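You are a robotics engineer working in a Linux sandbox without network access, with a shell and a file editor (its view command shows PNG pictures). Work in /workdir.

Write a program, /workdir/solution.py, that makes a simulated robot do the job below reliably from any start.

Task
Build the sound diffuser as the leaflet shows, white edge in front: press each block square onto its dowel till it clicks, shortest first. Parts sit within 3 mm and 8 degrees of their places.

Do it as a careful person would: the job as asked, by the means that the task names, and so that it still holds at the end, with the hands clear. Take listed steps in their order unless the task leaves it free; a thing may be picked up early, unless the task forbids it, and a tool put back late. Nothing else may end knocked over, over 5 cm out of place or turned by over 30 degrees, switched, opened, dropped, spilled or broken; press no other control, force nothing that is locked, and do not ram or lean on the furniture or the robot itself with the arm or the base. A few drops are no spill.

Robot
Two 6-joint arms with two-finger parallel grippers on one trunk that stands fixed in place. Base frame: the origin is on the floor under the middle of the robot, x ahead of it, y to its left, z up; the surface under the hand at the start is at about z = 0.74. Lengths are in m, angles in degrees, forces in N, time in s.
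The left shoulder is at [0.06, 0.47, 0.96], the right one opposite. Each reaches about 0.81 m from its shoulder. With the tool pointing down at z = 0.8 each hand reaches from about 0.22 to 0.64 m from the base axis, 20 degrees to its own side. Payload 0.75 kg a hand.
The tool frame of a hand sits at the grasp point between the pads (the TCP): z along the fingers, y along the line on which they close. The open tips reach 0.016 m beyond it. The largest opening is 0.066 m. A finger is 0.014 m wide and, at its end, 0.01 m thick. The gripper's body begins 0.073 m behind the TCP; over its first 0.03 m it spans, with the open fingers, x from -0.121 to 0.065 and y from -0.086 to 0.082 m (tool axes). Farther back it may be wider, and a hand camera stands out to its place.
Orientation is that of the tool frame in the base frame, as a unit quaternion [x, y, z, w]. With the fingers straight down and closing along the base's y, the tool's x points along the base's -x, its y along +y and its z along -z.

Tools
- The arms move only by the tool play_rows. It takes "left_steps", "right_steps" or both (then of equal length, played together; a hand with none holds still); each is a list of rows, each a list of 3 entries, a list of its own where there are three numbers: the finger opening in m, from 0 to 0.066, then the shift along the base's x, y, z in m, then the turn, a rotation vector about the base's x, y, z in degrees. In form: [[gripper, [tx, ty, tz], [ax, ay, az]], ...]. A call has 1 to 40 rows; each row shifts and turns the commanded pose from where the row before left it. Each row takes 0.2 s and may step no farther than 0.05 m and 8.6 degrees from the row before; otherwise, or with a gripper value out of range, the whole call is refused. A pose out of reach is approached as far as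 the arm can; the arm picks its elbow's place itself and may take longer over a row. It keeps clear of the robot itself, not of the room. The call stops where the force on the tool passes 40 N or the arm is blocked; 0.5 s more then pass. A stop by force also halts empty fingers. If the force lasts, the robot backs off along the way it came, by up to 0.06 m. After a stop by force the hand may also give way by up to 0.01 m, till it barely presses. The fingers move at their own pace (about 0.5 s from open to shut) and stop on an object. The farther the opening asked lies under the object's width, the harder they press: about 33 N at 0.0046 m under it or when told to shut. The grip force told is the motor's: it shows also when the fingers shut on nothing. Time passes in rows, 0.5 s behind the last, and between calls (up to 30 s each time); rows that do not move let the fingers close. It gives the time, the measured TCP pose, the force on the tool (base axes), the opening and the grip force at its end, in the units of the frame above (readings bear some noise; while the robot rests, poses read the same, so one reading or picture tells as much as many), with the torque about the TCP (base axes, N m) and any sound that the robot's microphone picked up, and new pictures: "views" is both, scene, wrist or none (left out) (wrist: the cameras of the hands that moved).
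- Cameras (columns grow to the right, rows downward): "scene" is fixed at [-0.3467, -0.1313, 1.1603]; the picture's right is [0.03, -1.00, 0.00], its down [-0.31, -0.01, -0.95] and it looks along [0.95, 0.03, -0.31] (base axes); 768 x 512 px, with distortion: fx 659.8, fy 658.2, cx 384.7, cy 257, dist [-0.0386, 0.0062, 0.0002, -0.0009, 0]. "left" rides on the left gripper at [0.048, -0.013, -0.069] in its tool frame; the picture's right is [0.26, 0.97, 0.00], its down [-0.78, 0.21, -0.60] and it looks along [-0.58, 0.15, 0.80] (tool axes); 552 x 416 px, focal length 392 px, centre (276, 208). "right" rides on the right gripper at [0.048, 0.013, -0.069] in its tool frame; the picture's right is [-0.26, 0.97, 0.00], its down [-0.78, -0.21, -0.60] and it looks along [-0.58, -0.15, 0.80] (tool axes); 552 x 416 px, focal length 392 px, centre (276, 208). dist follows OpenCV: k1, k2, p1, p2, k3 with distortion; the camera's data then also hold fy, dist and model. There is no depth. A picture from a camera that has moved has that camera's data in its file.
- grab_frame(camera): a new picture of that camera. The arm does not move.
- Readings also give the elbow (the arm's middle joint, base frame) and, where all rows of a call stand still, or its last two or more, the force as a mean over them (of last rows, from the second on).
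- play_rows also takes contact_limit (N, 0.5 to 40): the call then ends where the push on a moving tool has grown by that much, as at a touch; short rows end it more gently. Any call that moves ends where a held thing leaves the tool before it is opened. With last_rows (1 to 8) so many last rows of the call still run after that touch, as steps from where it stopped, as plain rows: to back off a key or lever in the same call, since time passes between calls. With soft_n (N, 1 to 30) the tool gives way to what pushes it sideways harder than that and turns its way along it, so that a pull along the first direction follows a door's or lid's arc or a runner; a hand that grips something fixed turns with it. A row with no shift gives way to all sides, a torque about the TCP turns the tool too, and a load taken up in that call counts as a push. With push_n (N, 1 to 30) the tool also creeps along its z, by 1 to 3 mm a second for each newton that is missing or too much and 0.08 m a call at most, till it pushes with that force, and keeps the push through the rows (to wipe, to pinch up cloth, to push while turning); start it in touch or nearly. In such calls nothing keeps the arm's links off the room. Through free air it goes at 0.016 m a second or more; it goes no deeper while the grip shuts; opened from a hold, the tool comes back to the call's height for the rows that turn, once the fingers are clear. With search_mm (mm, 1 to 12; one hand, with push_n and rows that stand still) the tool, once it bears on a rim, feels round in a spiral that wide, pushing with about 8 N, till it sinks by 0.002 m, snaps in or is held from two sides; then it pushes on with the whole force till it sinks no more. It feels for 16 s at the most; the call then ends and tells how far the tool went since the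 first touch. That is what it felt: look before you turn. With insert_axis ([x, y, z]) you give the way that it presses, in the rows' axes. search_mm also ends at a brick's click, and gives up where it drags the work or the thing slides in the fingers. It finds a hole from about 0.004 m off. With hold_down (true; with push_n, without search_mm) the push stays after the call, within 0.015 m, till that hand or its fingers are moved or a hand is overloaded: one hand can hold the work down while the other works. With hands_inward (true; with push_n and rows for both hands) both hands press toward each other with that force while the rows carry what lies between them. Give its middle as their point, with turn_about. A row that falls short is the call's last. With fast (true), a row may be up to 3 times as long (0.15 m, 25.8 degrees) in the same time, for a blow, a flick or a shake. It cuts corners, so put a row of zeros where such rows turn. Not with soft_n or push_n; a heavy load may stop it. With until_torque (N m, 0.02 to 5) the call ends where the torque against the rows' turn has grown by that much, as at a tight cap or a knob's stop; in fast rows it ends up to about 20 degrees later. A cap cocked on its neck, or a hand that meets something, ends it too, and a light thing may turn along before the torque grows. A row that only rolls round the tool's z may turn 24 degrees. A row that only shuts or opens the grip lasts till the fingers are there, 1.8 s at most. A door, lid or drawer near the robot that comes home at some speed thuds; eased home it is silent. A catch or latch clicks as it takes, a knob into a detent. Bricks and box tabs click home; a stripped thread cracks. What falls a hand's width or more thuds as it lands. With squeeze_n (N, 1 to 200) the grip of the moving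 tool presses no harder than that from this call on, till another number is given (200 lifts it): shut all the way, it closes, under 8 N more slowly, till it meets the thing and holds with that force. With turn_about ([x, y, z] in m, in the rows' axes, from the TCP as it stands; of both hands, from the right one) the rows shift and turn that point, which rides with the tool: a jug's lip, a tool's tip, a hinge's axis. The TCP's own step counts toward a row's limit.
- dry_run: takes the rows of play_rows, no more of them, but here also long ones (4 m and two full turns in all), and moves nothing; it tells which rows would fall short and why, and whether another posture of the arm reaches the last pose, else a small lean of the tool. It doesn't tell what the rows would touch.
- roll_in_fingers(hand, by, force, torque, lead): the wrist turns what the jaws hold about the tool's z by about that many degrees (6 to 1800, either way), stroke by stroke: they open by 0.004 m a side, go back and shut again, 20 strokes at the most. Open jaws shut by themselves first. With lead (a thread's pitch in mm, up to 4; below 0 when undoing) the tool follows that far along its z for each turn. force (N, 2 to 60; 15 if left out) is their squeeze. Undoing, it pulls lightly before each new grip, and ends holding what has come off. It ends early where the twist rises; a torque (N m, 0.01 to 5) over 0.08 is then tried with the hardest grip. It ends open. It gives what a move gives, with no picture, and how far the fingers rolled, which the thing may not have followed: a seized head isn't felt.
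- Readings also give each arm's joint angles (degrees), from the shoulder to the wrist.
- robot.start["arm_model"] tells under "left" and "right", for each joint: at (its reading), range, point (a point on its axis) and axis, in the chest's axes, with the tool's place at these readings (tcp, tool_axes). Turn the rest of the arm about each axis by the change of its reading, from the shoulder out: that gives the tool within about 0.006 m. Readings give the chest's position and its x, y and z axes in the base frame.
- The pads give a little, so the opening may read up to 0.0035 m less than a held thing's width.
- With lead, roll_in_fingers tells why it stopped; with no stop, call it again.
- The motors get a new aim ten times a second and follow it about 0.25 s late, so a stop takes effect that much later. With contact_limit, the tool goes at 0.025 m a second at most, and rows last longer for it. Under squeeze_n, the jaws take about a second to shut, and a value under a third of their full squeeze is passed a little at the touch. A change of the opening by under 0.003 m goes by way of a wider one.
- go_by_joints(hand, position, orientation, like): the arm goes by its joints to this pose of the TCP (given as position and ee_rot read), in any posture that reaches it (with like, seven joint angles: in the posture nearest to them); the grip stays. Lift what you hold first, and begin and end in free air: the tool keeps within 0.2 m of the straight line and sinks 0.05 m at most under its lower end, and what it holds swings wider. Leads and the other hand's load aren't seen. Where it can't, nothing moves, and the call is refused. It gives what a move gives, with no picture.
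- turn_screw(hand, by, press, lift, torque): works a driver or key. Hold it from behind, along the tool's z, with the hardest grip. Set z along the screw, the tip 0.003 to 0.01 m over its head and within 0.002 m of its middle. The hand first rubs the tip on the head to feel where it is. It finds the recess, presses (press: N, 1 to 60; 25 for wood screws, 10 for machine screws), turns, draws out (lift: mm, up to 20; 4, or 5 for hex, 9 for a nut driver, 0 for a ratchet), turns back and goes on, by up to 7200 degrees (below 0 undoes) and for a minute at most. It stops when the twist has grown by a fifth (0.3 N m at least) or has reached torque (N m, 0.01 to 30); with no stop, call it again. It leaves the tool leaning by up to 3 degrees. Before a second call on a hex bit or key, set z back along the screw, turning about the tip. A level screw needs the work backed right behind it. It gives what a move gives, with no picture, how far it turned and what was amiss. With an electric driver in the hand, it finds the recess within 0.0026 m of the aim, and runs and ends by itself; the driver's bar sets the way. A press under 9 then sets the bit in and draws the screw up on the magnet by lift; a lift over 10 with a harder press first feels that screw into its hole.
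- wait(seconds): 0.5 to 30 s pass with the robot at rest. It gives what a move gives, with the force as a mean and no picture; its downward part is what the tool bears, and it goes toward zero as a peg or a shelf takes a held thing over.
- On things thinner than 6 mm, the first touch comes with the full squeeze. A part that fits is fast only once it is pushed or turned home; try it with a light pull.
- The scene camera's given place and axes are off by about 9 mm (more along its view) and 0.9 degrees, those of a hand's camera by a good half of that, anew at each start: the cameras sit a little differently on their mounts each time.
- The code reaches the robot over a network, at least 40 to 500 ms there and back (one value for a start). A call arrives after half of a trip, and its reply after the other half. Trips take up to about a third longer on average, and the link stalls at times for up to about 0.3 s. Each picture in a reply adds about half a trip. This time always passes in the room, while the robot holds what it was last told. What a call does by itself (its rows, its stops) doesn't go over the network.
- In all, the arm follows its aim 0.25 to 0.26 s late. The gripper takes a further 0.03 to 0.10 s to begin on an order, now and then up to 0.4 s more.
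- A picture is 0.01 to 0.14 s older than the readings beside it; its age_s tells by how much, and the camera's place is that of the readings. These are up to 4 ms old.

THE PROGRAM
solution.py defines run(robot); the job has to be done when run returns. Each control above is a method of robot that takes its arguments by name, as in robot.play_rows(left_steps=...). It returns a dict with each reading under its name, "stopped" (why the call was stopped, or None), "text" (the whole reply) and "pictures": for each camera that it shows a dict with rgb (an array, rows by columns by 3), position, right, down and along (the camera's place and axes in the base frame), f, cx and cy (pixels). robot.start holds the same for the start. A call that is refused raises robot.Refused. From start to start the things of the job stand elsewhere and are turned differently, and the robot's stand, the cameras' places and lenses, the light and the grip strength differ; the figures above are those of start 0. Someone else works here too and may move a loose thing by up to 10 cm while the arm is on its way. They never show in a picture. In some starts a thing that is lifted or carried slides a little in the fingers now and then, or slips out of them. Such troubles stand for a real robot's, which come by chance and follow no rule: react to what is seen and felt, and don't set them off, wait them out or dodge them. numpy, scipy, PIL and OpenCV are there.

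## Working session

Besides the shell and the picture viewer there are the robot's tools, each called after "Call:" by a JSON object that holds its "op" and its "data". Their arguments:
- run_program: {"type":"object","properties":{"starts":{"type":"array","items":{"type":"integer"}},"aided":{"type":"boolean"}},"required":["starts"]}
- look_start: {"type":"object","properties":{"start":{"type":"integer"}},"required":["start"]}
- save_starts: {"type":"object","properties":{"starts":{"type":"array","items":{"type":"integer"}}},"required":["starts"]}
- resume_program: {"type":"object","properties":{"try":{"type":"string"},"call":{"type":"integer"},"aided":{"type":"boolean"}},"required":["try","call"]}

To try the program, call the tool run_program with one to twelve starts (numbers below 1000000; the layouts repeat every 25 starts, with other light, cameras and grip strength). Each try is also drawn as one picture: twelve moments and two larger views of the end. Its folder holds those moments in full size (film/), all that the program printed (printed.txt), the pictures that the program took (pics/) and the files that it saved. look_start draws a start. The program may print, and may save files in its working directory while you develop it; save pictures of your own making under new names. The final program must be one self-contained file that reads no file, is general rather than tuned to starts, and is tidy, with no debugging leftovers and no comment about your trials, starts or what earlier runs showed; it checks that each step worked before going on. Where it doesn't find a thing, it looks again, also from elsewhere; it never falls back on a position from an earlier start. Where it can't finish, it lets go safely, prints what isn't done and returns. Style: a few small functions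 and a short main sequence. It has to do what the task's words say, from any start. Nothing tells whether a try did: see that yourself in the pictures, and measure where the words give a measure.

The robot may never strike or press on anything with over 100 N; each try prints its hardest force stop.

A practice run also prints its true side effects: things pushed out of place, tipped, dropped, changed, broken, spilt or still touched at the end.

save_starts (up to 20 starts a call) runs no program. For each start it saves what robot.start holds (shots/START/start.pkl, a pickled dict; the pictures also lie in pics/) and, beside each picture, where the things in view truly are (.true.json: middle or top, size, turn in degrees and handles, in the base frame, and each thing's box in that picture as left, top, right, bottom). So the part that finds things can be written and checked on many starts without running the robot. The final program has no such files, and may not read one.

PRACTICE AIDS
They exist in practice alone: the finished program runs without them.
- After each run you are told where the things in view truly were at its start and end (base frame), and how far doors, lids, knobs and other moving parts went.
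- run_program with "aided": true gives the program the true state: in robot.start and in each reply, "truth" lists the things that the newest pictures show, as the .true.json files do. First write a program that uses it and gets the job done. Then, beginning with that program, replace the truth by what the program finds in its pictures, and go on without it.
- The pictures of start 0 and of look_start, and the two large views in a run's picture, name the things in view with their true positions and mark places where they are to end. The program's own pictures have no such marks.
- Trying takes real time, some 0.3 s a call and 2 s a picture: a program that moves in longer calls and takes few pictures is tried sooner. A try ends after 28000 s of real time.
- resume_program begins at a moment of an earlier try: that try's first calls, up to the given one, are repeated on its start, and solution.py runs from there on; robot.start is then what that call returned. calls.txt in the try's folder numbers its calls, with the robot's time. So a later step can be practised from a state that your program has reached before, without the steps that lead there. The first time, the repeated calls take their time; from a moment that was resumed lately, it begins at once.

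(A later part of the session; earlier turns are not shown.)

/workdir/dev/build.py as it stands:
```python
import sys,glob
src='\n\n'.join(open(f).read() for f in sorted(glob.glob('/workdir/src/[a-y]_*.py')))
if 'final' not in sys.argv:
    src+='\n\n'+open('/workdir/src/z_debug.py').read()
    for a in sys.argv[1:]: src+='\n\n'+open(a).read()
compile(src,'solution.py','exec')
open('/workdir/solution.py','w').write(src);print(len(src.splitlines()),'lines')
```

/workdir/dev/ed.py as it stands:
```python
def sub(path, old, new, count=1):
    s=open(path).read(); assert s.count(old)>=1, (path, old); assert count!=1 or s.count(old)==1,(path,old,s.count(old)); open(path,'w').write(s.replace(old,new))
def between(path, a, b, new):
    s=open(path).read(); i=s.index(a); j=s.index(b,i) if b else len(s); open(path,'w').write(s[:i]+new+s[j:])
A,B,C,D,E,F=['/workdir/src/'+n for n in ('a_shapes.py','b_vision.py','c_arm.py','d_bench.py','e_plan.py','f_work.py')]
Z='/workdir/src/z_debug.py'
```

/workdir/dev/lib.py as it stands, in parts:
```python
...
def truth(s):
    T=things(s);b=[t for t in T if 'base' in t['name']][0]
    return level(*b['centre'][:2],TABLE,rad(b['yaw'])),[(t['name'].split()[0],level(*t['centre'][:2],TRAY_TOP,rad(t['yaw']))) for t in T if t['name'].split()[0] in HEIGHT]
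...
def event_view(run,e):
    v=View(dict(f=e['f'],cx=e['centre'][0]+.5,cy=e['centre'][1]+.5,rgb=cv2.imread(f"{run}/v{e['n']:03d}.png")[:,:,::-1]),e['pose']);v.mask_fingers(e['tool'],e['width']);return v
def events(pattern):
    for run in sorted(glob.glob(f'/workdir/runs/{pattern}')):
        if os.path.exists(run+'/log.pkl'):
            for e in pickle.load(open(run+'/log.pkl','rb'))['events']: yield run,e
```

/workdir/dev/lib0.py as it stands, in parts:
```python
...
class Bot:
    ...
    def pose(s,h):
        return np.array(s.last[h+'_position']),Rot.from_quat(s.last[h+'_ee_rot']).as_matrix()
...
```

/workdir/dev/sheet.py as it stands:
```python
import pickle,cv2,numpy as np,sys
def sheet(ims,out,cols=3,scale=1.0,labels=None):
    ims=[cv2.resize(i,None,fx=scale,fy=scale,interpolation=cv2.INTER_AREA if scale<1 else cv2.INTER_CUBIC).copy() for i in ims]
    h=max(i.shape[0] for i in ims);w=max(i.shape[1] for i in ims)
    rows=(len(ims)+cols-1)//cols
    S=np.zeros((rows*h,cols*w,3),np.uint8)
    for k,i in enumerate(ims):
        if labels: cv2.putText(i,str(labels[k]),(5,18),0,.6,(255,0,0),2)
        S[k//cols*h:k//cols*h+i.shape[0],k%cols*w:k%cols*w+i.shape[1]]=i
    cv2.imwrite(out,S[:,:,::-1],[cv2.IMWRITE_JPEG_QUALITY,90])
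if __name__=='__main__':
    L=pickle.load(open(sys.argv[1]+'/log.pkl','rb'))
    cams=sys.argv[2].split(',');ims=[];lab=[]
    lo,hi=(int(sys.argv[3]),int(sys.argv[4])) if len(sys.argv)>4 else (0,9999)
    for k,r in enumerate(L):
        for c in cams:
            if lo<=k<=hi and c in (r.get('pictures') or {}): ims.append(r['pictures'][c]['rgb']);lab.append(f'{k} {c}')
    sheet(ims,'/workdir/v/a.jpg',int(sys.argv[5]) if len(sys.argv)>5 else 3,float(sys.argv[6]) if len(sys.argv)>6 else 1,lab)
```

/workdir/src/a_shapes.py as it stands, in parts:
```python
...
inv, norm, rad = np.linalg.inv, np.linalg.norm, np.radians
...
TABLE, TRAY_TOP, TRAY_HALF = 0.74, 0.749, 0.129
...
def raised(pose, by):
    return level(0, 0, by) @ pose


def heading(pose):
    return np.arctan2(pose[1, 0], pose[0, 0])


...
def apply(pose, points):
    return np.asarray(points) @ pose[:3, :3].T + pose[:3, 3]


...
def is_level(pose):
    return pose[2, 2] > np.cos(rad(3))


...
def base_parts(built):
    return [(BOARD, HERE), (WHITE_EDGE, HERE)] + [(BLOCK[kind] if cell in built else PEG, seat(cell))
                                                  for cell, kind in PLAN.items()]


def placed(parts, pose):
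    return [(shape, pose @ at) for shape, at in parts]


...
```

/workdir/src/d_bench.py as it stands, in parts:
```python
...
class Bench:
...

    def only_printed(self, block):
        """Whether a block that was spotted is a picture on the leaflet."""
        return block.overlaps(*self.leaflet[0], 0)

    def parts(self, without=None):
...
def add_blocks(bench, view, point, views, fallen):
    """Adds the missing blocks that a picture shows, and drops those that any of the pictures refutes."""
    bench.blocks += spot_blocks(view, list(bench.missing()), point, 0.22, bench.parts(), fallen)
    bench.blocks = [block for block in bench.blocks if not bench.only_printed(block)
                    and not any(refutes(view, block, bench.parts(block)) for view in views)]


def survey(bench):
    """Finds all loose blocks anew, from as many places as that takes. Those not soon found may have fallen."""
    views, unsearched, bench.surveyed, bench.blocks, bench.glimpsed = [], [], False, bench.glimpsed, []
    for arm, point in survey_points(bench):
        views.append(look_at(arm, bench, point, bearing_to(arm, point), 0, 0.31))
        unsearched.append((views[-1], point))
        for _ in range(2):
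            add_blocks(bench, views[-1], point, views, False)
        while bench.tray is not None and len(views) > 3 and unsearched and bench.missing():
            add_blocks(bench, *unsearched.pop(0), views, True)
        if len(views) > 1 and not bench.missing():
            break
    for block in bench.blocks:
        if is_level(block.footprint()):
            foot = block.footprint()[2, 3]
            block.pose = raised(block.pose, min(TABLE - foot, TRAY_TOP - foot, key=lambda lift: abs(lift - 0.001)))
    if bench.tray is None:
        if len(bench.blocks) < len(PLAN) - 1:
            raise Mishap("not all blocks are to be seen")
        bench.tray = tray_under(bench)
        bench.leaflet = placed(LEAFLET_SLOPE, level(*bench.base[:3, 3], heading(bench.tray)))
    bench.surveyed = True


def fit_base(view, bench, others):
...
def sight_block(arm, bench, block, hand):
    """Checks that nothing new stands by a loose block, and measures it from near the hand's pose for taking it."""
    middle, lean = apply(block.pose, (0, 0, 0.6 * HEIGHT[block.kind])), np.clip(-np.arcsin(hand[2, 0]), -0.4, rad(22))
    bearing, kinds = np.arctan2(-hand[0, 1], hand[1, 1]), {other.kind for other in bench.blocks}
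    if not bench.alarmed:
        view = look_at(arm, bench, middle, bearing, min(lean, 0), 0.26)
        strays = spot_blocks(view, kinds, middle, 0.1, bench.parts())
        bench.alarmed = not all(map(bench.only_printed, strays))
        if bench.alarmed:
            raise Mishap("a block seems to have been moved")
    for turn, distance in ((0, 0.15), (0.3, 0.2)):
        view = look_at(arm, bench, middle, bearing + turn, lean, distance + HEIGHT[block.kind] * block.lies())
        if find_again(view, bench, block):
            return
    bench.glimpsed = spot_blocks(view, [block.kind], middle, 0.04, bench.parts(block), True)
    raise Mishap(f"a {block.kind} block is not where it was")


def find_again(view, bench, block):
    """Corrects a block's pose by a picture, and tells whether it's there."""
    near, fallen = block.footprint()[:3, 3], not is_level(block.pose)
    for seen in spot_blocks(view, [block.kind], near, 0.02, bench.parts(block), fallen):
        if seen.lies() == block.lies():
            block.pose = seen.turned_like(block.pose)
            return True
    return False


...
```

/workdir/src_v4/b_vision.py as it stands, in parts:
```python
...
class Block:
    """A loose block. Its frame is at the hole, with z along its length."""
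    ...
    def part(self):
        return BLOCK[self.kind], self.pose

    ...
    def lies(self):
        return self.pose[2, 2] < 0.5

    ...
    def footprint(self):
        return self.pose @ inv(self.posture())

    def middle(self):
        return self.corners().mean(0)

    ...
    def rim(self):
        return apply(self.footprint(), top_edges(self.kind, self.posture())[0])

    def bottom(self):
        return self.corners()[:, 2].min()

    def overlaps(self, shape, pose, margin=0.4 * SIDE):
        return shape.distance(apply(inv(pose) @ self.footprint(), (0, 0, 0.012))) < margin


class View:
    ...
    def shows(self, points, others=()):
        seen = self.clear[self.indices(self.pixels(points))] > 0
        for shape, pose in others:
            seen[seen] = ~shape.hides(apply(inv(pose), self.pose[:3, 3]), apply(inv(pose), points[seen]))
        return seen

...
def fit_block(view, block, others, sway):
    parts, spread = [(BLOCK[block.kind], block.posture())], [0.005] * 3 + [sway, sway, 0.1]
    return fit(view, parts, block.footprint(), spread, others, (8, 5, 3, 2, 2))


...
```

```bash
cd /workdir; sed -n '350,385p' runs/026_start12/log.txt | sed 's/  */ /g' | grep -v "est \[" | cut -c1-330; echo; sed -n '414,462p' runs/026_start12/log.txt | sed 's/  */ /g' | cut -c1-130; echo ...; sed -n '715,782p' runs/026_start12/log.txt | sed 's/  */ /g' | grep -v "est \[\|lower"| cut -c1-300
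```

```text
[308 t=700] TOPPLE low
[308 t=700] move_block 
[308 t=700] pick left low (338.3 199.4 749.0 y-134.2 t0.0) lean 54 roll 114
[308 t=700] sight_block 
[309 t=706] picture 70 left
[312 t=712] picture 71 left
[312 t=712] -> (338.6 198.9 749.3 y-134.5 t0.0)
[315 t=717] close_on 
[319 t=722] put_down (337.0 145.3 768.0 y45.3 t90.0)
[326 t=738] sight_load 
[326 t=738] picture 72 left
[326 t=738] -> fit q 0.97 n 210 (336.2 145.1 782.6 y71.0 t89.0)
[326 t=738] -> held changed [-1.8 0. 0.4] [-0.2 1. 0.4]
[326 t=738] lower 
[330 t=742] release 
[333 t=746] sight_base 
[335 t=757] picture 73 right
[335 t=757] -> fit q 0.87 n 1264 (548.2 -77.2 740.3 y-47.9 t0.2)
[335 t=757] -> (548.2 -77.2 740.3 y-47.9 t0.2)
[335 t=757] survey 
[336 t=761] picture 74 right
[337 t=771] picture 75 right
[337 t=771] -> missing {} tray (437.0 152.3 740.0 y-44.4 t0.0)
 tall(386 249 749) long(436 301 749) tall(436 202 749) tall(485 153 749) long(534 203 749) low(315 121 740) long(486 253 749) tall(534 104 749) low(438 56 749)
[337 t=771] sight_base 

[362 t=816] release 
[364 t=820] sight_base 
[367 t=825] picture 81 right
[367 t=825] -> fit q 0.84 n 1348 (549.2 -77.3 740.4 y-47.9 t0.2)
[367 t=825] -> (549.2 -77.3 740.4 y-47.9 t0.2)
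[367 t=825] pick right low (315.4 121.2 740.0 y45.3 t0.0) lean 20 roll -24
[367 t=825] sight_block 
[368 t=830] picture 82 right
[372 t=838] picture 83 right
[374 t=842] picture 84 right
[374 t=842] -> (316.7 119.8 738.2 y44.5 t0.0)
[378 t=848] close_on 
[382 t=853] press_home (3, 0) low
[383 t=857] est [-0.4 1.2 83.9] [ 0.9 0.5 -0.1] F [-0.3 0.1 1.6]
[384 t=858] est [-0.1 0.7 63.9] [-0.1 0. 0.4] F [0.7 0.3 2.3]
[385 t=860] est [-0.8 -0.3 45.3] [-0. 0.1 0.2] F [0.7 0.7 1.2]
[385 t=860] sight_load 
[385 t=860] picture 85 right
[385 t=860] -> fit q 0.65 n 201 (465.0 -73.0 812.4 y41.7 t0.9)
[385 t=860] -> fit q 0.65 n 201 (465.0 -73.0 812.4 y41.7 t0.9)
[385 t=860] -> fit q 0.23 n 188 (464.7 -73.0 801.0 y42.6 t0.5)
[385 t=860] -> fit q 0.15 n 206 (458.6 -78.3 812.5 y41.8 t0.6)
[385 t=860] -> fit q 0.21 n 204 (456.9 -79.7 812.2 y41.7 t0.2)
[385 t=860] -> fit q 0.14 n 186 (457.5 -78.6 804.2 y42.1 t0.7)
[385 t=860] -> fit q 0.49 n 238 (467.7 -72.3 820.1 y41.9 t1.3)
[385 t=860] -> fit q 0.65 n 201 (465.0 -73.0 812.4 y41.7 t0.9)
[385 t=860] -> fit q 0.65 n 201 (465.0 -73.0 812.4 y41.7 t0.9)
[385 t=860] -> fit q 0.67 n 233 (468.3 -69.4 817.7 y41.7 t7.5)
[385 t=860] -> fit q 0.36 n 232 (470.9 -66.8 811.5 y41.4 t9.6)
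[385 t=860] -> fit q 0.16 n 197 (468.6 -69.6 803.1 y42.3 t8.4)
[385 t=860] -> fit q 0.22 n 213 (466.8 -71.1 810.8 y42.8 t8.6)
[385 t=860] -> fit q 0.19 n 206 (465.2 -72.9 810.4 y43.0 t8.9)
[385 t=860] -> fit q 0.12 n 183 (465.8 -70.2 800.2 y42.1 t7.8)
[385 t=860] -> fit q 0.67 n 233 (468.4 -69.4 817.7 y41.7 t7.5)
[385 t=860] -> fit q 0.66 n 233 (468.4 -69.4 817.6 y41.5 t7.5)
[385 t=860] -> fit q 0.36 n 234 (470.9 -66.7 811.3 y41.4 t9.6)
[385 t=860] -> fit q 0.42 n 185 (461.2 -75.5 809.2 y42.7 t7.2)
[385 t=860] -> fit q 0.39 n 184 (460.9 -75.7 808.8 y42.7 t7.9)
[385 t=860] -> fit q 0.14 n 180 (457.7 -77.6 801.1 y42.1 t8.6)
[385 t=860] -> fit q 0.41 n 188 (455.7 -81.2 815.6 y42.9 t9.2)
[385 t=860] -> fit q 0.15 n 189 (452.4 -83.1 807.2 y42.2 t8.3)
[385 t=860] -> fit q 0.14 n 184 (452.7 -82.4 803.6 y42.2 t8.4)
[385 t=860] -> fit q 0.37 n 222 (463.5 -74.4 819.2 y41.3 t7.3)
[385 t=860] -> fit q 0.43 n 185 (461.5 -75.2 809.1 y42.7 t7.0)
[385 t=860] -> fit q 0.39 n 186 (462.0 -75.4 806.8 y41.8 t8.7)
[385 t=860] -> held changed [5.9 0.1 4.1] [ 0.2 -7.7 -0.5]
[386 t=864] est [ 0.3 0.3 49. ] [ 0.1 -0.5 -0.5] F [ 0.9 -0.7 2.4]
[387 t=864] est [ 0.1 0.1 48.7] [-0. -0.4 -0.5] F [0.8 0.1 0.9]
[387 t=864] picture 86 right
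...
[441 t=1025] MISHAP a low block doesn't click
[441 t=1025] let_go 
[442 t=1026] put_down (316.7 119.8 738.2 y44.5 t0.0)
[448 t=1036] sight_load 
[448 t=1036] picture 99 right
[448 t=1036] -> fit q 0.67 n 230 (316.8 119.3 765.1 y44.3 t0.8)
[448 t=1036] -> fit q 0.67 n 230 (316.8 119.3 765.1 y44.3 t0.8)
[448 t=1036] -> fit q 0.25 n 214 (314.7 116.8 759.3 y44.6 t0.4)
[448 t=1036] -> fit q 0.67 n 231 (316.8 119.3 765.1 y44.4 t0.8)
[448 t=1036] -> fit q 0.27 n 212 (313.9 116.0 759.6 y44.7 t1.7)
[448 t=1036] -> fit q 0.14 n 188 (314.1 116.2 749.6 y45.0 t0.2)
[448 t=1036] -> fit q 0.36 n 234 (320.1 123.9 761.0 y45.0 t0.7)
[448 t=1036] -> fit q 0.67 n 230 (316.8 119.3 765.1 y44.3 t0.8)
[448 t=1036] -> fit q 0.52 n 223 (318.3 121.2 758.9 y43.6 t1.7)
[448 t=1036] -> fit q 0.38 n 241 (322.1 124.9 765.0 y43.9 t7.3)
[448 t=1036] -> fit q 0.42 n 259 (317.7 118.4 767.3 y43.9 t7.2)
[448 t=1036] -> fit q 0.28 n 233 (319.8 121.7 758.3 y44.3 t8.4)
[448 t=1036] -> fit q 0.42 n 262 (317.6 118.2 768.0 y44.0 t8.5)
[448 t=1036] -> fit q 0.28 n 232 (319.8 121.7 758.4 y44.4 t8.9)
[448 t=1036] -> fit q 0.11 n 202 (317.5 119.1 753.3 y44.5 t8.6)
[448 t=1036] -> fit q 0.47 n 230 (324.7 128.1 759.2 y44.0 t6.8)
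[448 t=1036] -> fit q 0.52 n 227 (327.3 128.9 758.1 y44.0 t8.1)
[448 t=1036] -> fit q 0.52 n 229 (327.5 129.2 757.9 y44.0 t8.3)
[448 t=1036] -> fit q 0.70 n 197 (312.2 114.3 761.4 y44.3 t8.3)
[448 t=1036] -> fit q 0.69 n 196 (312.2 114.3 761.3 y44.3 t8.3)
[448 t=1036] -> fit q 0.30 n 200 (311.7 113.7 754.4 y44.4 t8.0)
[448 t=1036] -> fit q 0.69 n 196 (312.2 114.3 761.4 y44.3 t8.3)
[448 t=1036] -> fit q 0.70 n 195 (312.2 114.3 761.3 y44.3 t8.4)
[448 t=1036] -> fit q 0.25 n 187 (310.9 113.2 750.1 y45.1 t8.2)
[448 t=1036] -> fit q 0.52 n 216 (313.3 115.0 767.2 y43.5 t7.9)
[448 t=1036] -> fit q 0.69 n 196 (312.2 114.3 761.3 y44.3 t8.3)
[448 t=1036] -> fit q 0.70 n 195 (312.2 114.3 761.3 y44.3 t8.3)
[448 t=1036] -> held changed [-6.4 -0. -3.6] [ 0.2 8.4 -0.3]
[454 t=1045] release 
[459 t=1052] sight_base 
[460 t=1057] picture 100 right
[460 t=1057] -> fit q 0.89 n 1261 (547.9 -77.4 740.4 y-47.9 t0.3)
[460 t=1057] -> (547.9 -77.4 740.4 y-47.9 t0.3)
[460 t=1057] survey 
[461 t=1061] picture 101 right
[462 t=1069] picture 102 right
[462 t=1069] -> missing {} tray (437.0 152.3 740.0 y-44.4 t0.0)
 tall(387 249 749) long(436 300 749) tall(436 201 749) tall(485 153 749) long(534 203 749) low(315 122 740) long(486 252 749) tall(534 104 749)
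[462 t=1069] sight_base 
[465 t=1077] picture 103 right
[465 t=1077] -> fit q 0.85 n 1327 (548.8 -77.3 740.1 y-47.9 t0.2)
[465 t=1077] -> (548.8 -77.3 740.1 y-47.9 t0.2)
[465 t=1077] pick right low (314.9 121.9 740.0 y45.4 t0.0) lean 20 roll -24
[465 t=1077] sight_block 
[466 t=1082] picture 104 right
[470 t=1090] picture 105 right
[472 t=1094] picture 106 right
[472 t=1094] -> (315.3 120.7 738.3 y45.3 t0.0)
[476 t=1100] close_on 
[480 t=1105] press_home (3, 0) low
```

```bash
cd /workdir/dev; cat > t_foot.py <<'E'
from lib import *
res={}
for pat in ('021*','023*','024*','025*','026*'):
  for run,e in events(pat):
    if e['tray'] is None or e['base'] is None or not e['stack'] or e['stack'][-1] not in('survey','sight_block','find_hole'): continue
    if e['stack'][-1]=='sight_block' and e['n']%3: continue
    v=event_view(run,e);bl=[Block(k,p) for k,p in e['blocks']]
    for b in bl:
        oth=placed(base_parts(e['built']),e['base'])+[o.part() for o in bl if o is not b]
        if not is_level(b.footprint()) or abs(apply(inv(e['tray']),b.middle())[:2]).max()>.12 or v.shows(b.rim(),oth).mean()<.8: continue
        b=Block(b.kind,raised(b.pose,.747-b.bottom()))
        s=fit_block(v,b,oth,.01)
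        if s.quality>.72: res.setdefault((e['stack'][-1],e['side']),[]).append((s.pose[2,3]*1000-749,s.quality,run[-11:],e['n'],b.kind))
for k,r in res.items():
    z=np.array([x[0] for x in r]);print(k,len(z),np.percentile(z,[0,1,5,50,95,99,100]),[(round(x[0],1),round(float(x[1]),2))+x[2:] for x in r if abs(x[0])>6][:8])
E
python t_foot.py
```

```text
('sight_block', 'right') 1009 [-2.36 -1.64 -1.1   0.41  1.86  2.94  4.25] []
('sight_block', 'left') 213 [-3.66 -2.35 -1.42 -0.1   1.04  1.56  2.7 ] []
('find_hole', 'left') 41 [-1.23 -1.17 -1.05 -0.13  0.44  0.45  0.45] []
('survey', 'right') 804 [-4.56 -2.87 -1.22  0.18  1.86  2.35  2.72] []
('find_hole', 'right') 29 [-1.17 -1.09 -0.78  0.21  1.39  1.46  1.49] []
```

```bash
cd /workdir/dev; python - <<'E'
from ed import *
sub(D,'''    def only_printed(self, block):
        """Whether a block that was spotted is a picture on the leaflet."""
        return block.overlaps(*self.leaflet[0], 0)
''','''    def hovering(self, block):
        """How far a level block seems to be over the tray or the table under it."""
        if self.tray is None or not is_level(block.footprint()):
            return 0.0
        inset = TRAY_HALF - abs(apply(inv(self.tray), block.middle())[:2]).max()
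        return block.footprint()[2, 3] - np.interp(inset, (-0.008, 0.008), (TABLE, TRAY_TOP))

    def is_real(self, block):
        """Whether a spotted block is neither a picture on the leaflet, nor a lying one taken for a standing one."""
        return not block.overlaps(*self.leaflet[0], 0) and abs(self.hovering(block)) < 0.006
''')
sub(D,'''if not bench.only_printed(block)
''','''if bench.is_real(block)
''')
sub(D,'bench.alarmed = not all(map(bench.only_printed, strays))','bench.alarmed = any(map(bench.is_real, strays))')
sub(D,'if seen.lies() == block.lies():','if seen.lies() == block.lies() and bench.is_real(seen):')
sub(D,'''    for block in bench.blocks:
        if is_level(block.footprint()):
            foot = block.footprint()[2, 3]
            block.pose = raised(block.pose, min(TABLE - foot, TRAY_TOP - foot, key=lambda lift: abs(lift - 0.001)))
''','')
sub(D,'''heading(bench.tray)))
    bench.surveyed = True''','''heading(bench.tray)))
    for block in bench.blocks:
        block.pose = raised(block.pose, -bench.hovering(block))
    bench.surveyed = True''')
E
grep -n "only_printed" -r ../src; python - <<'E'
from lib import *
# how well is the tray's pose known? compare with the true one over the logged runs
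for pat in ('021*','023*','024*','025*','026*'):
  last=None
  for run,e in events(pat):
    if e['tray'] is not None and run!=last:
        last=run;s=int(run.split('start')[1])%25;B,bl=truth(s)
        P=np.array([apply(inv(e['tray']),p[:3,3])[:2] for k,p in bl]);print(run[-11:],((P.min(0)+P.max(0))/2*1000).round(1),end='; ')
E
```

```text
021_start40 [20.7  7. ]; 021_start43 [1.6 3.4]; 021_start44 [-4.4 -7. ]; 021_start45 [3.8 3.4]; 021_start47 [-2.9 -2.1]; 021_start48 [ 1.5 -4.9]; 023_start50 [-10.   2.]; 023_start51 [-5.9 -1. ]; 023_start52 [-2.3  3. ]; 023_start53 [-7.2 -3.5]; 024_start55 [13.4  4.7]; 024_start56 [-12.   1.]; 024_start57 [12.7  4. ]; 024_start58 [9.8 1.9]; 024_start59 [-0.6  4.4]; 025_start12 [-1.8 -1.9]; /025_start5 [12.4  3.5]; /025_start9 [-0.7  4.4]; 026_start12 [-1.6 -1.7]; /026_start6 [-13.    1.6]; /026_start9 [-1.   4.4]; 
```

```bash
cd /workdir; python dev/build.py; cat > dev/judge.py <<'E'
# python dev/judge.py : reads the tool's "truly, at the end" lines from stdin and checks the cells
import sys,re,numpy as np
PLAN=[l.split() for l in "tall low short low|short tall long tall|long - low long|low short tall short".split('|')]
Z={'short':.7805,'low':.793,'tall':.8055,'long':.818}
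def judge(line):
    T=[(n.strip(),np.array(eval(c)),float(y)) for n,c,y in re.findall(r'([a-z ]+) middle (\[[^\]]*\]), turned (-?[\d.]+)',line)]
    b=[t for t in T if 'base' in t[0]][0];a=np.radians(b[2]);R=np.array([[np.cos(a),np.sin(a)],[-np.sin(a),np.cos(a)]]);ok=set();bad=[]
    for n,c,y in T:
        if 'block' in n:
            k=n.split()[0];p=R@(c-b[1])[:2];col,row=int(round(p[0]/.04+1.5)),int(round(1.5-p[1]/.04))
            off=np.hypot(p[0]-(col-1.5)*.04,p[1]-(1.5-row)*.04);dy=(y-b[2]+45)%90-45
            if 0<=col<4 and 0<=row<4 and PLAN[row][col]==k and off<.003 and abs(c[2]-Z[k])<.0006 and abs(dy)<=8: ok.add((row,col))
            else: bad.append((k,row,col,round(off,4),c[2],dy))
    return len(ok),bad
if __name__=='__main__':
    for l in sys.stdin:
        if 'middle' in l: print(judge(l))
E
ls runs/026_start12
```

```text
1552 lines
calls.txt
film
film.png
log.pkl
log.txt
pics
printed.txt
solution.py
v001.png
v002.png
v003.png
v004.png
v005.png
v006.png
v007.png
v008.png
v009.png
v010.png
v011.png
v012.png
v013.png
v014.png
v015.png
v016.png
v017.png
v018.png
v019.png
v020.png
v021.png
v022.png
v023.png
v024.png
v025.png
v026.png
v027.png
v028.png
v029.png
v030.png
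v031.png
v032.png
v033.png
v034.png
v035.png
v036.png
v037.png
v038.png
v039.png
v040.png
v041.png
v042.png
v043.png
v044.png
v045.png
v046.png
v047.png
v048.png
v049.png
v050.png
v051.png
v052.png
v053.png
v054.png
v055.png
v056.png
v057.png
v058.png
v059.png
v060.png
v061.png
v062.png
v063.png
v064.png
v065.png
v066.png
v067.png
v068.png
v069.png
v070.png
v071.png
v072.png
v073.png
v074.png
v075.png
v076.png
v077.png
v078.png
v079.png
v080.png
v081.png
v082.png
v083.png
v084.png
v085.png
v086.png
v087.png
v088.png
v089.png
v090.png
v091.png
v092.png
v093.png
v094.png
v095.png
v096.png
v097.png
v098.png
v099.png
v100.png
v101.png
v102.png
v103.png
v104.png
v105.png
v106.png
v107.png
v108.png
v109.png
v110.png
v111.png
v112.png
v113.png
v114.png
v115.png
v116.png
v117.png
v118.png
v119.png
v120.png
v121.png
v122.png
v123.png
v124.png
v125.png
v126.png
v127.png
v128.png
v129.png
v130.png
v131.png
v132.png
v133.png
v134.png
v135.png
v136.png
v137.png
v138.png
v139.png
v140.png
v141.png
v142.png
v143.png
v144.png
v145.png
v146.png
v147.png
v148.png
v149.png
v150.png
v151.png
v152.png
v153.png
v154.png
v155.png
v156.png
v157.png
v158.png
v159.png
v160.png
v161.png
v162.png
v163.png
v164.png
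v165.png
v166.png
v167.png
v168.png
v169.png
v170.png
v171.png
v172.png
v173.png
v174.png
v175.png
v176.png
v177.png
v178.png
v179.png
v180.png
v181.png
v182.png
v183.png
v184.png
v185.png
v186.png
v187.png
v188.png
v189.png
v190.png
v191.png
v192.png
v193.png
v194.png
v195.png
v196.png
v197.png
v198.png
v199.png
v200.png
v201.png
v202.png
v203.png
v204.png
v205.png
v206.png
v207.png
v208.png
v209.png
v210.png
v211.png
v212.png
v213.png
v214.png
v215.png
v216.png
v217.png
v218.png
v219.png
v220.png
v221.png
v222.png
v223.png
v224.png
v225.png
v226.png
v227.png
v228.png
v229.png
v230.png
v231.png
v232.png
v233.png
```

Call:
{"op": "run_program", "data": {"starts": [60,61,62,63,64,65,66,67]}}

```text
start 60: the program ran to its end; ended at 896 s after 507 calls; force stops 0; side effects: none; picture: runs/027_start60/film.png
truly, at the start (base frame, m): diffuser base middle [0.555, -0.228, 0.761], turned -47.0 degrees; low block middle [0.337, 0.059, 0.774], turned -45.0 degrees; short block middle [0.288, 0.011, 0.761], turned -45.0 degrees; tall block middle [0.386, 0.108, 0.786], turned -45.0 degrees; short block middle [0.337, -0.038, 0.761], turned -45.0 degrees; long block middle [0.435, 0.157, 0.799], turned -45.0 degrees; low block middle [0.386, 0.011, 0.774], turned -45.0 degrees; long block middle [0.484, 0.108, 0.799], turned -45.0 degrees; short block middle [0.386, -0.087, 0.761], turned -45.0 degrees; tall block middle [0.435, 0.059, 0.786], turned -45.0 degrees; long block middle [0.532, 0.059, 0.799], turned -45.0 degrees; tall block middle [0.484, 0.011, 0.786], turned -45.0 degrees; tall block middle [0.532, -0.038, 0.786], turned -45.0 degrees; low block middle [0.435, -0.038, 0.774], turned -45.0 degrees; short block middle [0.435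, -0.136, 0.761], turned -45.0 degrees; low block middle [0.484, -0.087, 0.774], turned -45.0 degrees
truly, at the end (base frame, m): diffuser base middle [0.555, -0.228, 0.761], turned -47.0 degrees; low block middle [0.47, -0.225, 0.793], turned -47.0 degrees; short block middle [0.498, -0.255, 0.781], turned -137.0 degrees; tall block middle [0.525, -0.284, 0.806], turned -47.0 degrees; short block middle [0.552, -0.313, 0.781], turned -47.0 degrees; long block middle [0.5, -0.198, 0.818], turned -47.0 degrees; low block middle [0.554, -0.256, 0.793], turned -48.0 degrees; long block middle [0.582, -0.286, 0.818], turned -47.0 degrees; short block middle [0.529, -0.171, 0.781], turned -47.0 degrees; tall block middle [0.556, -0.2, 0.806], turned -47.0 degrees; long block middle [0.584, -0.229, 0.818], turned -47.0 degrees; tall block middle [0.611, -0.258, 0.806], turned -47.0 degrees; tall block middle [0.558, -0.143, 0.806], turned -47.0 degrees; low block middle [0.585, -0.173, 0.793], turned -47.0 degrees; short block middle [0.613, -0.202, 0.781], turned -47.0 degrees; low block middle [0.64, -0.231, 0.793], turned -47.0 degrees
15 of 15 blocks are pressed on.

start 61: the program ran to its end; ended at 942 s after 535 calls; force stops 0; side effects: none; picture: runs/027_start61/film.png
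truly, at the start (base frame, m): diffuser base middle [0.602, -0.192, 0.761], turned -48.0 degrees; low block middle [0.337, 0.059, 0.774], turned -45.0 degrees; short block middle [0.288, 0.011, 0.761], turned -45.0 degrees; tall block middle [0.386, 0.108, 0.786], turned -45.0 degrees; short block middle [0.337, -0.038, 0.761], turned -45.0 degrees; long block middle [0.435, 0.157, 0.799], turned -45.0 degrees; low block middle [0.386, 0.011, 0.774], turned -45.0 degrees; long block middle [0.484, 0.108, 0.799], turned -45.0 degrees; short block middle [0.386, -0.087, 0.761], turned -45.0 degrees; tall block middle [0.435, 0.059, 0.786], turned -45.0 degrees; long block middle [0.532, 0.059, 0.799], turned -45.0 degrees; tall block middle [0.484, 0.011, 0.786], turned -45.0 degrees; tall block middle [0.532, -0.038, 0.786], turned -45.0 degrees; low block middle [0.435, -0.038, 0.774], turned -45.0 degrees; short block middle [0.435, -0.136, 0.761], turned -45.0 degrees; low block middle [0.484, -0.087, 0.774], turned -45.0 degrees
truly, at the end (base frame, m): diffuser base middle [0.601, -0.193, 0.761], turned -48.0 degrees; low block middle [0.686, -0.198, 0.793], turned -49.0 degrees; short block middle [0.576, -0.135, 0.781], turned -48.0 degrees; tall block middle [0.57, -0.248, 0.806], turned -49.0 degrees; short block middle [0.543, -0.218, 0.781], turned -138.0 degrees; long block middle [0.546, -0.161, 0.818], turned -49.0 degrees; low block middle [0.517, -0.188, 0.793], turned -49.0 degrees; long block middle [0.626, -0.251, 0.818], turned -48.0 degrees; short block middle [0.597, -0.278, 0.781], turned -49.0 degrees; tall block middle [0.603, -0.165, 0.806], turned -48.0 degrees; long block middle [0.63, -0.194, 0.818], turned -48.0 degrees; tall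 block middle [0.656, -0.224, 0.806], turned -48.0 degrees; tall block middle [0.606, -0.108, 0.806], turned -49.0 degrees; low block middle [0.6, -0.221, 0.793], turned -48.0 degrees; short block middle [0.659, -0.168, 0.781], turned 41.0 degrees; low block middle [0.633, -0.138, 0.793], turned -49.0 degrees
Trouble: a short block is not where it was
15 of 15 blocks are pressed on.

start 62: the program ran to its end; ended at 1499 s after 699 calls; force stops 0; side effects: none; picture: runs/027_start62/film.png
truly, at the start (base frame, m): diffuser base middle [0.546, -0.076, 0.761], turned -48.0 degrees; low block middle [0.337, 0.201, 0.774], turned -45.0 degrees; short block middle [0.288, 0.152, 0.761], turned -45.0 degrees; tall block middle [0.386, 0.25, 0.786], turned -45.0 degrees; short block middle [0.337, 0.103, 0.761], turned -45.0 degrees; long block middle [0.435, 0.298, 0.799], turned -45.0 degrees; low block middle [0.386, 0.152, 0.774], turned -45.0 degrees; long block middle [0.484, 0.25, 0.799], turned -45.0 degrees; short block middle [0.386, 0.054, 0.761], turned -45.0 degrees; tall block middle [0.435, 0.201, 0.786], turned -45.0 degrees; long block middle [0.532, 0.201, 0.799], turned -45.0 degrees; tall block middle [0.484, 0.152, 0.786], turned -45.0 degrees; tall block middle [0.532, 0.103, 0.786], turned -45.0 degrees; low block middle [0.435, 0.103, 0.774], turned -45.0 degrees; short block middle [0.435, 0.006, 0.761], turned -45.0 degrees; low block middle [0.484, 0.054, 0.774], turned -45.0 degrees
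truly, at the end (base frame, m): diffuser base middle [0.546, -0.076, 0.761], turned -48.0 degrees; low block middle [0.461, -0.072, 0.793], turned -139.0 degrees; short block middle [0.487, -0.101, 0.781], turned -138.0 degrees; tall block middle [0.6, -0.108, 0.806], turned -138.0 degrees; short block middle [0.521, -0.018, 0.781], turned -48.0 degrees; long block middle [0.571, -0.134, 0.818], turned -49.0 degrees; low block middle [0.544, -0.105, 0.793], turned -139.0 degrees; long block middle [0.574, -0.078, 0.818], turned -48.0 degrees; short block middle [0.604, -0.051, 0.781], turned -48.0 degrees; tall block middle [0.514, -0.131, 0.806], turned -138.0 degrees; long block middle [0.491, -0.045, 0.818], turned -48.0 degrees; tall block middle [0.547, -0.048, 0.806], turned -139.0 degrees; tall block middle [0.55, 0.008, 0.806], turned -48.0 degrees; low block middle [0.577, -0.022, 0.793], turned -48.0 degrees; short block middle [0.541, -0.161, 0.781], turned -49.0 degrees; low block middle [0.63, -0.081, 0.793], turned -48.0 degrees
Trouble: the block is not in the fingers
15 of 15 blocks are pressed on.

start 63: the program ran to its end; ended at 1339 s after 695 calls; force stops 0; side effects: none; picture: runs/027_start63/film.png
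truly, at the start (base frame, m): diffuser base middle [0.573, -0.083, 0.761], turned -51.0 degrees; low block middle [0.337, 0.201, 0.774], turned -45.0 degrees; tall block middle [0.386, 0.25, 0.786], turned -45.0 degrees; short block middle [0.337, 0.103, 0.761], turned -45.0 degrees; long block middle [0.435, 0.298, 0.799], turned -45.0 degrees; low block middle [0.386, 0.152, 0.774], turned -45.0 degrees; long block middle [0.484, 0.25, 0.799], turned -45.0 degrees; short block middle [0.386, 0.054, 0.761], turned -45.0 degrees; tall block middle [0.435, 0.201, 0.786], turned -45.0 degrees; long block middle [0.532, 0.201, 0.799], turned -45.0 degrees; tall block middle [0.484, 0.152, 0.786], turned -45.0 degrees; tall block middle [0.532, 0.103, 0.786], turned -45.0 degrees; low block middle [0.435, 0.103, 0.774], turned -45.0 degrees; short block middle [0.435, 0.006, 0.761], turned -45.0 degrees; low block middle [0.484, 0.054, 0.774], turned -45.0 degrees; block board middle [0.435, 0.152, 0.744], turned -45.0 degrees
truly, at the end (base frame, m): diffuser base middle [0.573, -0.082, 0.761], turned -51.0 degrees; low block middle [0.489, -0.073, 0.793], turned -141.0 degrees; short block middle [0.514, -0.105, 0.781], turned -51.0 degrees; tall block middle [0.627, -0.116, 0.806], turned -141.0 degrees; short block middle [0.565, -0.167, 0.781], turned -51.0 degrees; long block middle [0.52, -0.048, 0.818], turned -51.0 degrees; low block middle [0.57, -0.11, 0.793], turned -141.0 degrees; long block middle [0.596, -0.141, 0.818], turned -51.0 degrees; short block middle [0.633, -0.06, 0.781], turned -51.0 degrees; tall block middle [0.576, -0.054, 0.806], turned -141.0 degrees; long block middle [0.601, -0.085, 0.818], turned -51.0 degrees; tall block middle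 [0.539, -0.136, 0.806], turned -141.0 degrees; tall block middle [0.582, 0.002, 0.806], turned -51.0 degrees; low block middle [0.607, -0.029, 0.793], turned -51.0 degrees; short block middle [0.551, -0.023, 0.781], turned -51.0 degrees; low block middle [0.658, -0.091, 0.793], turned -51.0 degrees
15 of 15 blocks are pressed on.

start 64: the program ran to its end; ended at 1418 s after 767 calls; force stops 0; side effects: none; picture: runs/027_start64/film.png
truly, at the start (base frame, m): diffuser base middle [0.54, -0.032, 0.761], turned -35.0 degrees; low block middle [0.302, 0.236, 0.774], turned -45.0 degrees; short block middle [0.253, 0.187, 0.761], turned -45.0 degrees; tall block middle [0.351, 0.285, 0.786], turned -45.0 degrees; short block middle [0.302, 0.139, 0.761], turned -45.0 degrees; long block middle [0.4, 0.334, 0.799], turned -45.0 degrees; low block middle [0.351, 0.187, 0.774], turned -45.0 degrees; long block middle [0.448, 0.285, 0.799], turned -45.0 degrees; short block middle [0.351, 0.09, 0.761], turned -45.0 degrees; tall block middle [0.4, 0.236, 0.786], turned -45.0 degrees; long block middle [0.497, 0.236, 0.799], turned -45.0 degrees; tall block middle [0.448, 0.187, 0.786], turned -45.0 degrees; tall block middle [0.497, 0.139, 0.786], turned -45.0 degrees; low block middle [0.4, 0.139, 0.774], turned -45.0 degrees; short block middle [0.412, 0.04, 0.761], turned 134.0 degrees; low block middle [0.448, 0.09, 0.774], turned -45.0 degrees
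truly, at the end (base frame, m): diffuser base middle [0.542, -0.031, 0.761], turned -35.0 degrees; low block middle [0.458, -0.046, 0.793], turned -125.0 degrees; short block middle [0.491, -0.069, 0.781], turned 56.0 degrees; tall block middle [0.602, -0.049, 0.806], turned -125.0 degrees; short block middle [0.557, -0.115, 0.781], turned -35.0 degrees; long block middle [0.481, -0.013, 0.818], turned -35.0 degrees; low block middle [0.547, -0.059, 0.793], turned -125.0 degrees; long block middle [0.58, -0.082, 0.818], turned -35.0 degrees; short block middle [0.592, 0.006, 0.781], turned -35.0 degrees; tall block middle [0.537, -0.004, 0.806], turned -125.0 degrees; long block middle [0.57, -0.026, 0.818], turned -35.0 degrees; tall block middle [0.524, -0.092, 0.806], turned -124.0 degrees; tall block middle [0.527, 0.052, 0.806], turned -34.0 degrees; low block middle [0.625, -0.016, 0.793], turned -35.0 degrees; short block middle [0.504, 0.019, 0.781], turned 145.0 degrees; low block middle [0.56, 0.029, 0.793], turned -35.0 degrees
Trouble: the block is not in the fingers
15 of 15 blocks are pressed on.

start 65: the program ran to its end; ended at 1084 s after 611 calls; force stops 0; side effects: none; picture: runs/027_start65/film.png
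truly, at the start (base frame, m): diffuser base middle [0.577, -0.135, 0.761], turned -50.0 degrees; low block middle [0.337, 0.13, 0.774], turned -45.0 degrees; short block middle [0.288, 0.081, 0.761], turned -45.0 degrees; tall block middle [0.386, 0.179, 0.786], turned -45.0 degrees; short block middle [0.337, 0.033, 0.761], turned -45.0 degrees; long block middle [0.435, 0.228, 0.799], turned -45.0 degrees; low block middle [0.386, 0.081, 0.774], turned -45.0 degrees; long block middle [0.484, 0.179, 0.799], turned -45.0 degrees; short block middle [0.386, -0.016, 0.761], turned -45.0 degrees; tall block middle [0.435, 0.13, 0.786], turned -45.0 degrees; long block middle [0.532, 0.13, 0.799], turned -45.0 degrees; tall block middle [0.484, 0.081, 0.786], turned -45.0 degrees; tall block middle [0.532, 0.033, 0.786], turned -45.0 degrees; low block middle [0.435, 0.033, 0.774], turned -45.0 degrees; short block middle [0.435, -0.065, 0.761], turned -45.0 degrees; low block middle [0.484, -0.016, 0.774], turned -45.0 degrees
truly, at the end (base frame, m): diffuser base middle [0.577, -0.136, 0.761], turned -50.0 degrees; low block middle [0.493, -0.129, 0.793], turned -49.0 degrees; short block middle [0.519, -0.159, 0.781], turned -140.0 degrees; tall block middle [0.545, -0.19, 0.806], turned -140.0 degrees; short block middle [0.57, -0.22, 0.781], turned -50.0 degrees; long block middle [0.523, -0.103, 0.818], turned -50.0 degrees; low block middle [0.575, -0.164, 0.793], turned -49.0 degrees; long block middle [0.601, -0.194, 0.818], turned -49.0 degrees; short block middle [0.554, -0.077, 0.781], turned -50.0 degrees; tall block middle [0.58, -0.107, 0.806], turned -50.0 degrees; long block middle [0.606, -0.138, 0.818], turned -50.0 degrees; tall block middle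 [0.631, -0.168, 0.806], turned -50.0 degrees; tall block middle [0.584, -0.051, 0.806], turned -50.0 degrees; low block middle [0.61, -0.081, 0.793], turned -50.0 degrees; short block middle [0.636, -0.112, 0.781], turned -50.0 degrees; low block middle [0.662, -0.142, 0.793], turned -50.0 degrees
Trouble: a block seems to have been moved
15 of 15 blocks are pressed on.

start 66: the program ran to its end; ended at 1657 s after 826 calls; force stops 0; side effects: none; picture: runs/027_start66/film.png
truly, at the start (base frame, m): diffuser base middle [0.599, -0.045, 0.761], turned -34.0 degrees; low block middle [0.345, 0.219, 0.774], turned -47.0 degrees; short block middle [0.295, 0.172, 0.761], turned -47.0 degrees; tall block middle [0.396, 0.266, 0.786], turned -47.0 degrees; short block middle [0.342, 0.121, 0.761], turned -47.0 degrees; long block middle [0.447, 0.312, 0.799], turned -47.0 degrees; low block middle [0.392, 0.168, 0.774], turned -47.0 degrees; long block middle [0.494, 0.262, 0.799], turned -47.0 degrees; short block middle [0.388, 0.071, 0.761], turned -47.0 degrees; tall block middle [0.443, 0.215, 0.786], turned -47.0 degrees; long block middle [0.54, 0.211, 0.799], turned -47.0 degrees; tall block middle [0.49, 0.164, 0.786], turned -47.0 degrees; tall block middle [0.537, 0.114, 0.786], turned -47.0 degrees; low block middle [0.439, 0.117, 0.774], turned -47.0 degrees; short block middle [0.435, 0.02, 0.761], turned -47.0 degrees; low block middle [0.486, 0.067, 0.774], turned -47.0 degrees
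truly, at the end (base frame, m): diffuser base middle [0.574, -0.07, 0.761], turned -41.0 degrees; low block middle [0.489, -0.076, 0.793], turned -131.0 degrees; short block middle [0.52, -0.102, 0.781], turned -131.0 degrees; tall block middle [0.632, -0.094, 0.806], turned -131.0 degrees; short block middle [0.58, -0.154, 0.781], turned -40.0 degrees; long block middle [0.515, -0.046, 0.818], turned -41.0 degrees; low block middle [0.576, -0.098, 0.793], turned -41.0 degrees; long block middle [0.606, -0.124, 0.818], turned -41.0 degrees; short block middle [0.628, -0.037, 0.781], turned -41.0 degrees; tall block middle [0.572, -0.042, 0.806], turned -131.0 degrees; long block middle [0.602, -0.068, 0.818], turned -41.0 degrees; tall block middle [0.55, -0.128, 0.806], turned -131.0 degrees; tall block middle [0.567, 0.015, 0.806], turned -40.0 degrees; low block middle [0.659, -0.063, 0.793], turned -41.0 degrees; short block middle [0.541, -0.016, 0.781], turned -41.0 degrees; low block middle [0.598, -0.011, 0.793], turned -40.0 degrees
Not done: 1 of the blocks came loose and didn't click again.
15 of 15 blocks are pressed on.

start 67: the program ran to its end; ended at 1147 s after 564 calls; force stops 0; side effects: none; picture: runs/027_start67/film.png
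truly, at the start (base frame, m): diffuser base middle [0.622, -0.188, 0.761], turned -56.0 degrees; low block middle [0.337, 0.059, 0.774], turned -45.0 degrees; short block middle [0.288, 0.011, 0.761], turned -45.0 degrees; tall block middle [0.386, 0.108, 0.786], turned -45.0 degrees; short block middle [0.337, -0.038, 0.761], turned -45.0 degrees; long block middle [0.435, 0.157, 0.799], turned -45.0 degrees; low block middle [0.386, 0.011, 0.774], turned -45.0 degrees; long block middle [0.484, 0.108, 0.799], turned -45.0 degrees; short block middle [0.386, -0.087, 0.761], turned -45.0 degrees; tall block middle [0.435, 0.059, 0.786], turned -45.0 degrees; long block middle [0.532, 0.059, 0.799], turned -45.0 degrees; tall block middle [0.484, 0.011, 0.786], turned -45.0 degrees; tall block middle [0.532, -0.038, 0.786], turned -45.0 degrees; low block middle [0.435, -0.038, 0.774], turned -45.0 degrees; short block middle [0.435, -0.136, 0.761], turned -45.0 degrees; low block middle [0.484, -0.087, 0.774], turned -45.0 degrees
truly, at the end (base frame, m): diffuser base middle [0.621, -0.188, 0.761], turned -57.0 degrees; low block middle [0.704, -0.205, 0.793], turned -57.0 degrees; short block middle [0.682, -0.172, 0.781], turned -57.0 degrees; tall block middle [0.582, -0.238, 0.806], turned -57.0 degrees; short block middle [0.56, -0.204, 0.781], turned -147.0 degrees; long block middle [0.637, -0.249, 0.818], turned -57.0 degrees; low block middle [0.538, -0.171, 0.793], turned -57.0 degrees; long block middle [0.572, -0.149, 0.818], turned -57.0 degrees; short block middle [0.605, -0.127, 0.781], turned -57.0 degrees; tall block middle [0.627, -0.16, 0.806], turned -57.0 degrees; long block middle [0.649, -0.194, 0.818], turned -57.0 degrees; tall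 block middle [0.671, -0.227, 0.806], turned -56.0 degrees; tall block middle [0.638, -0.105, 0.806], turned -57.0 degrees; low block middle [0.615, -0.216, 0.793], turned -57.0 degrees; short block middle [0.604, -0.271, 0.781], turned -57.0 degrees; low block middle [0.66, -0.138, 0.793], turned -57.0 degrees
Trouble: a tall block is not where it was
Trouble: the left hand has come down on something
15 of 15 blocks are pressed on.
```

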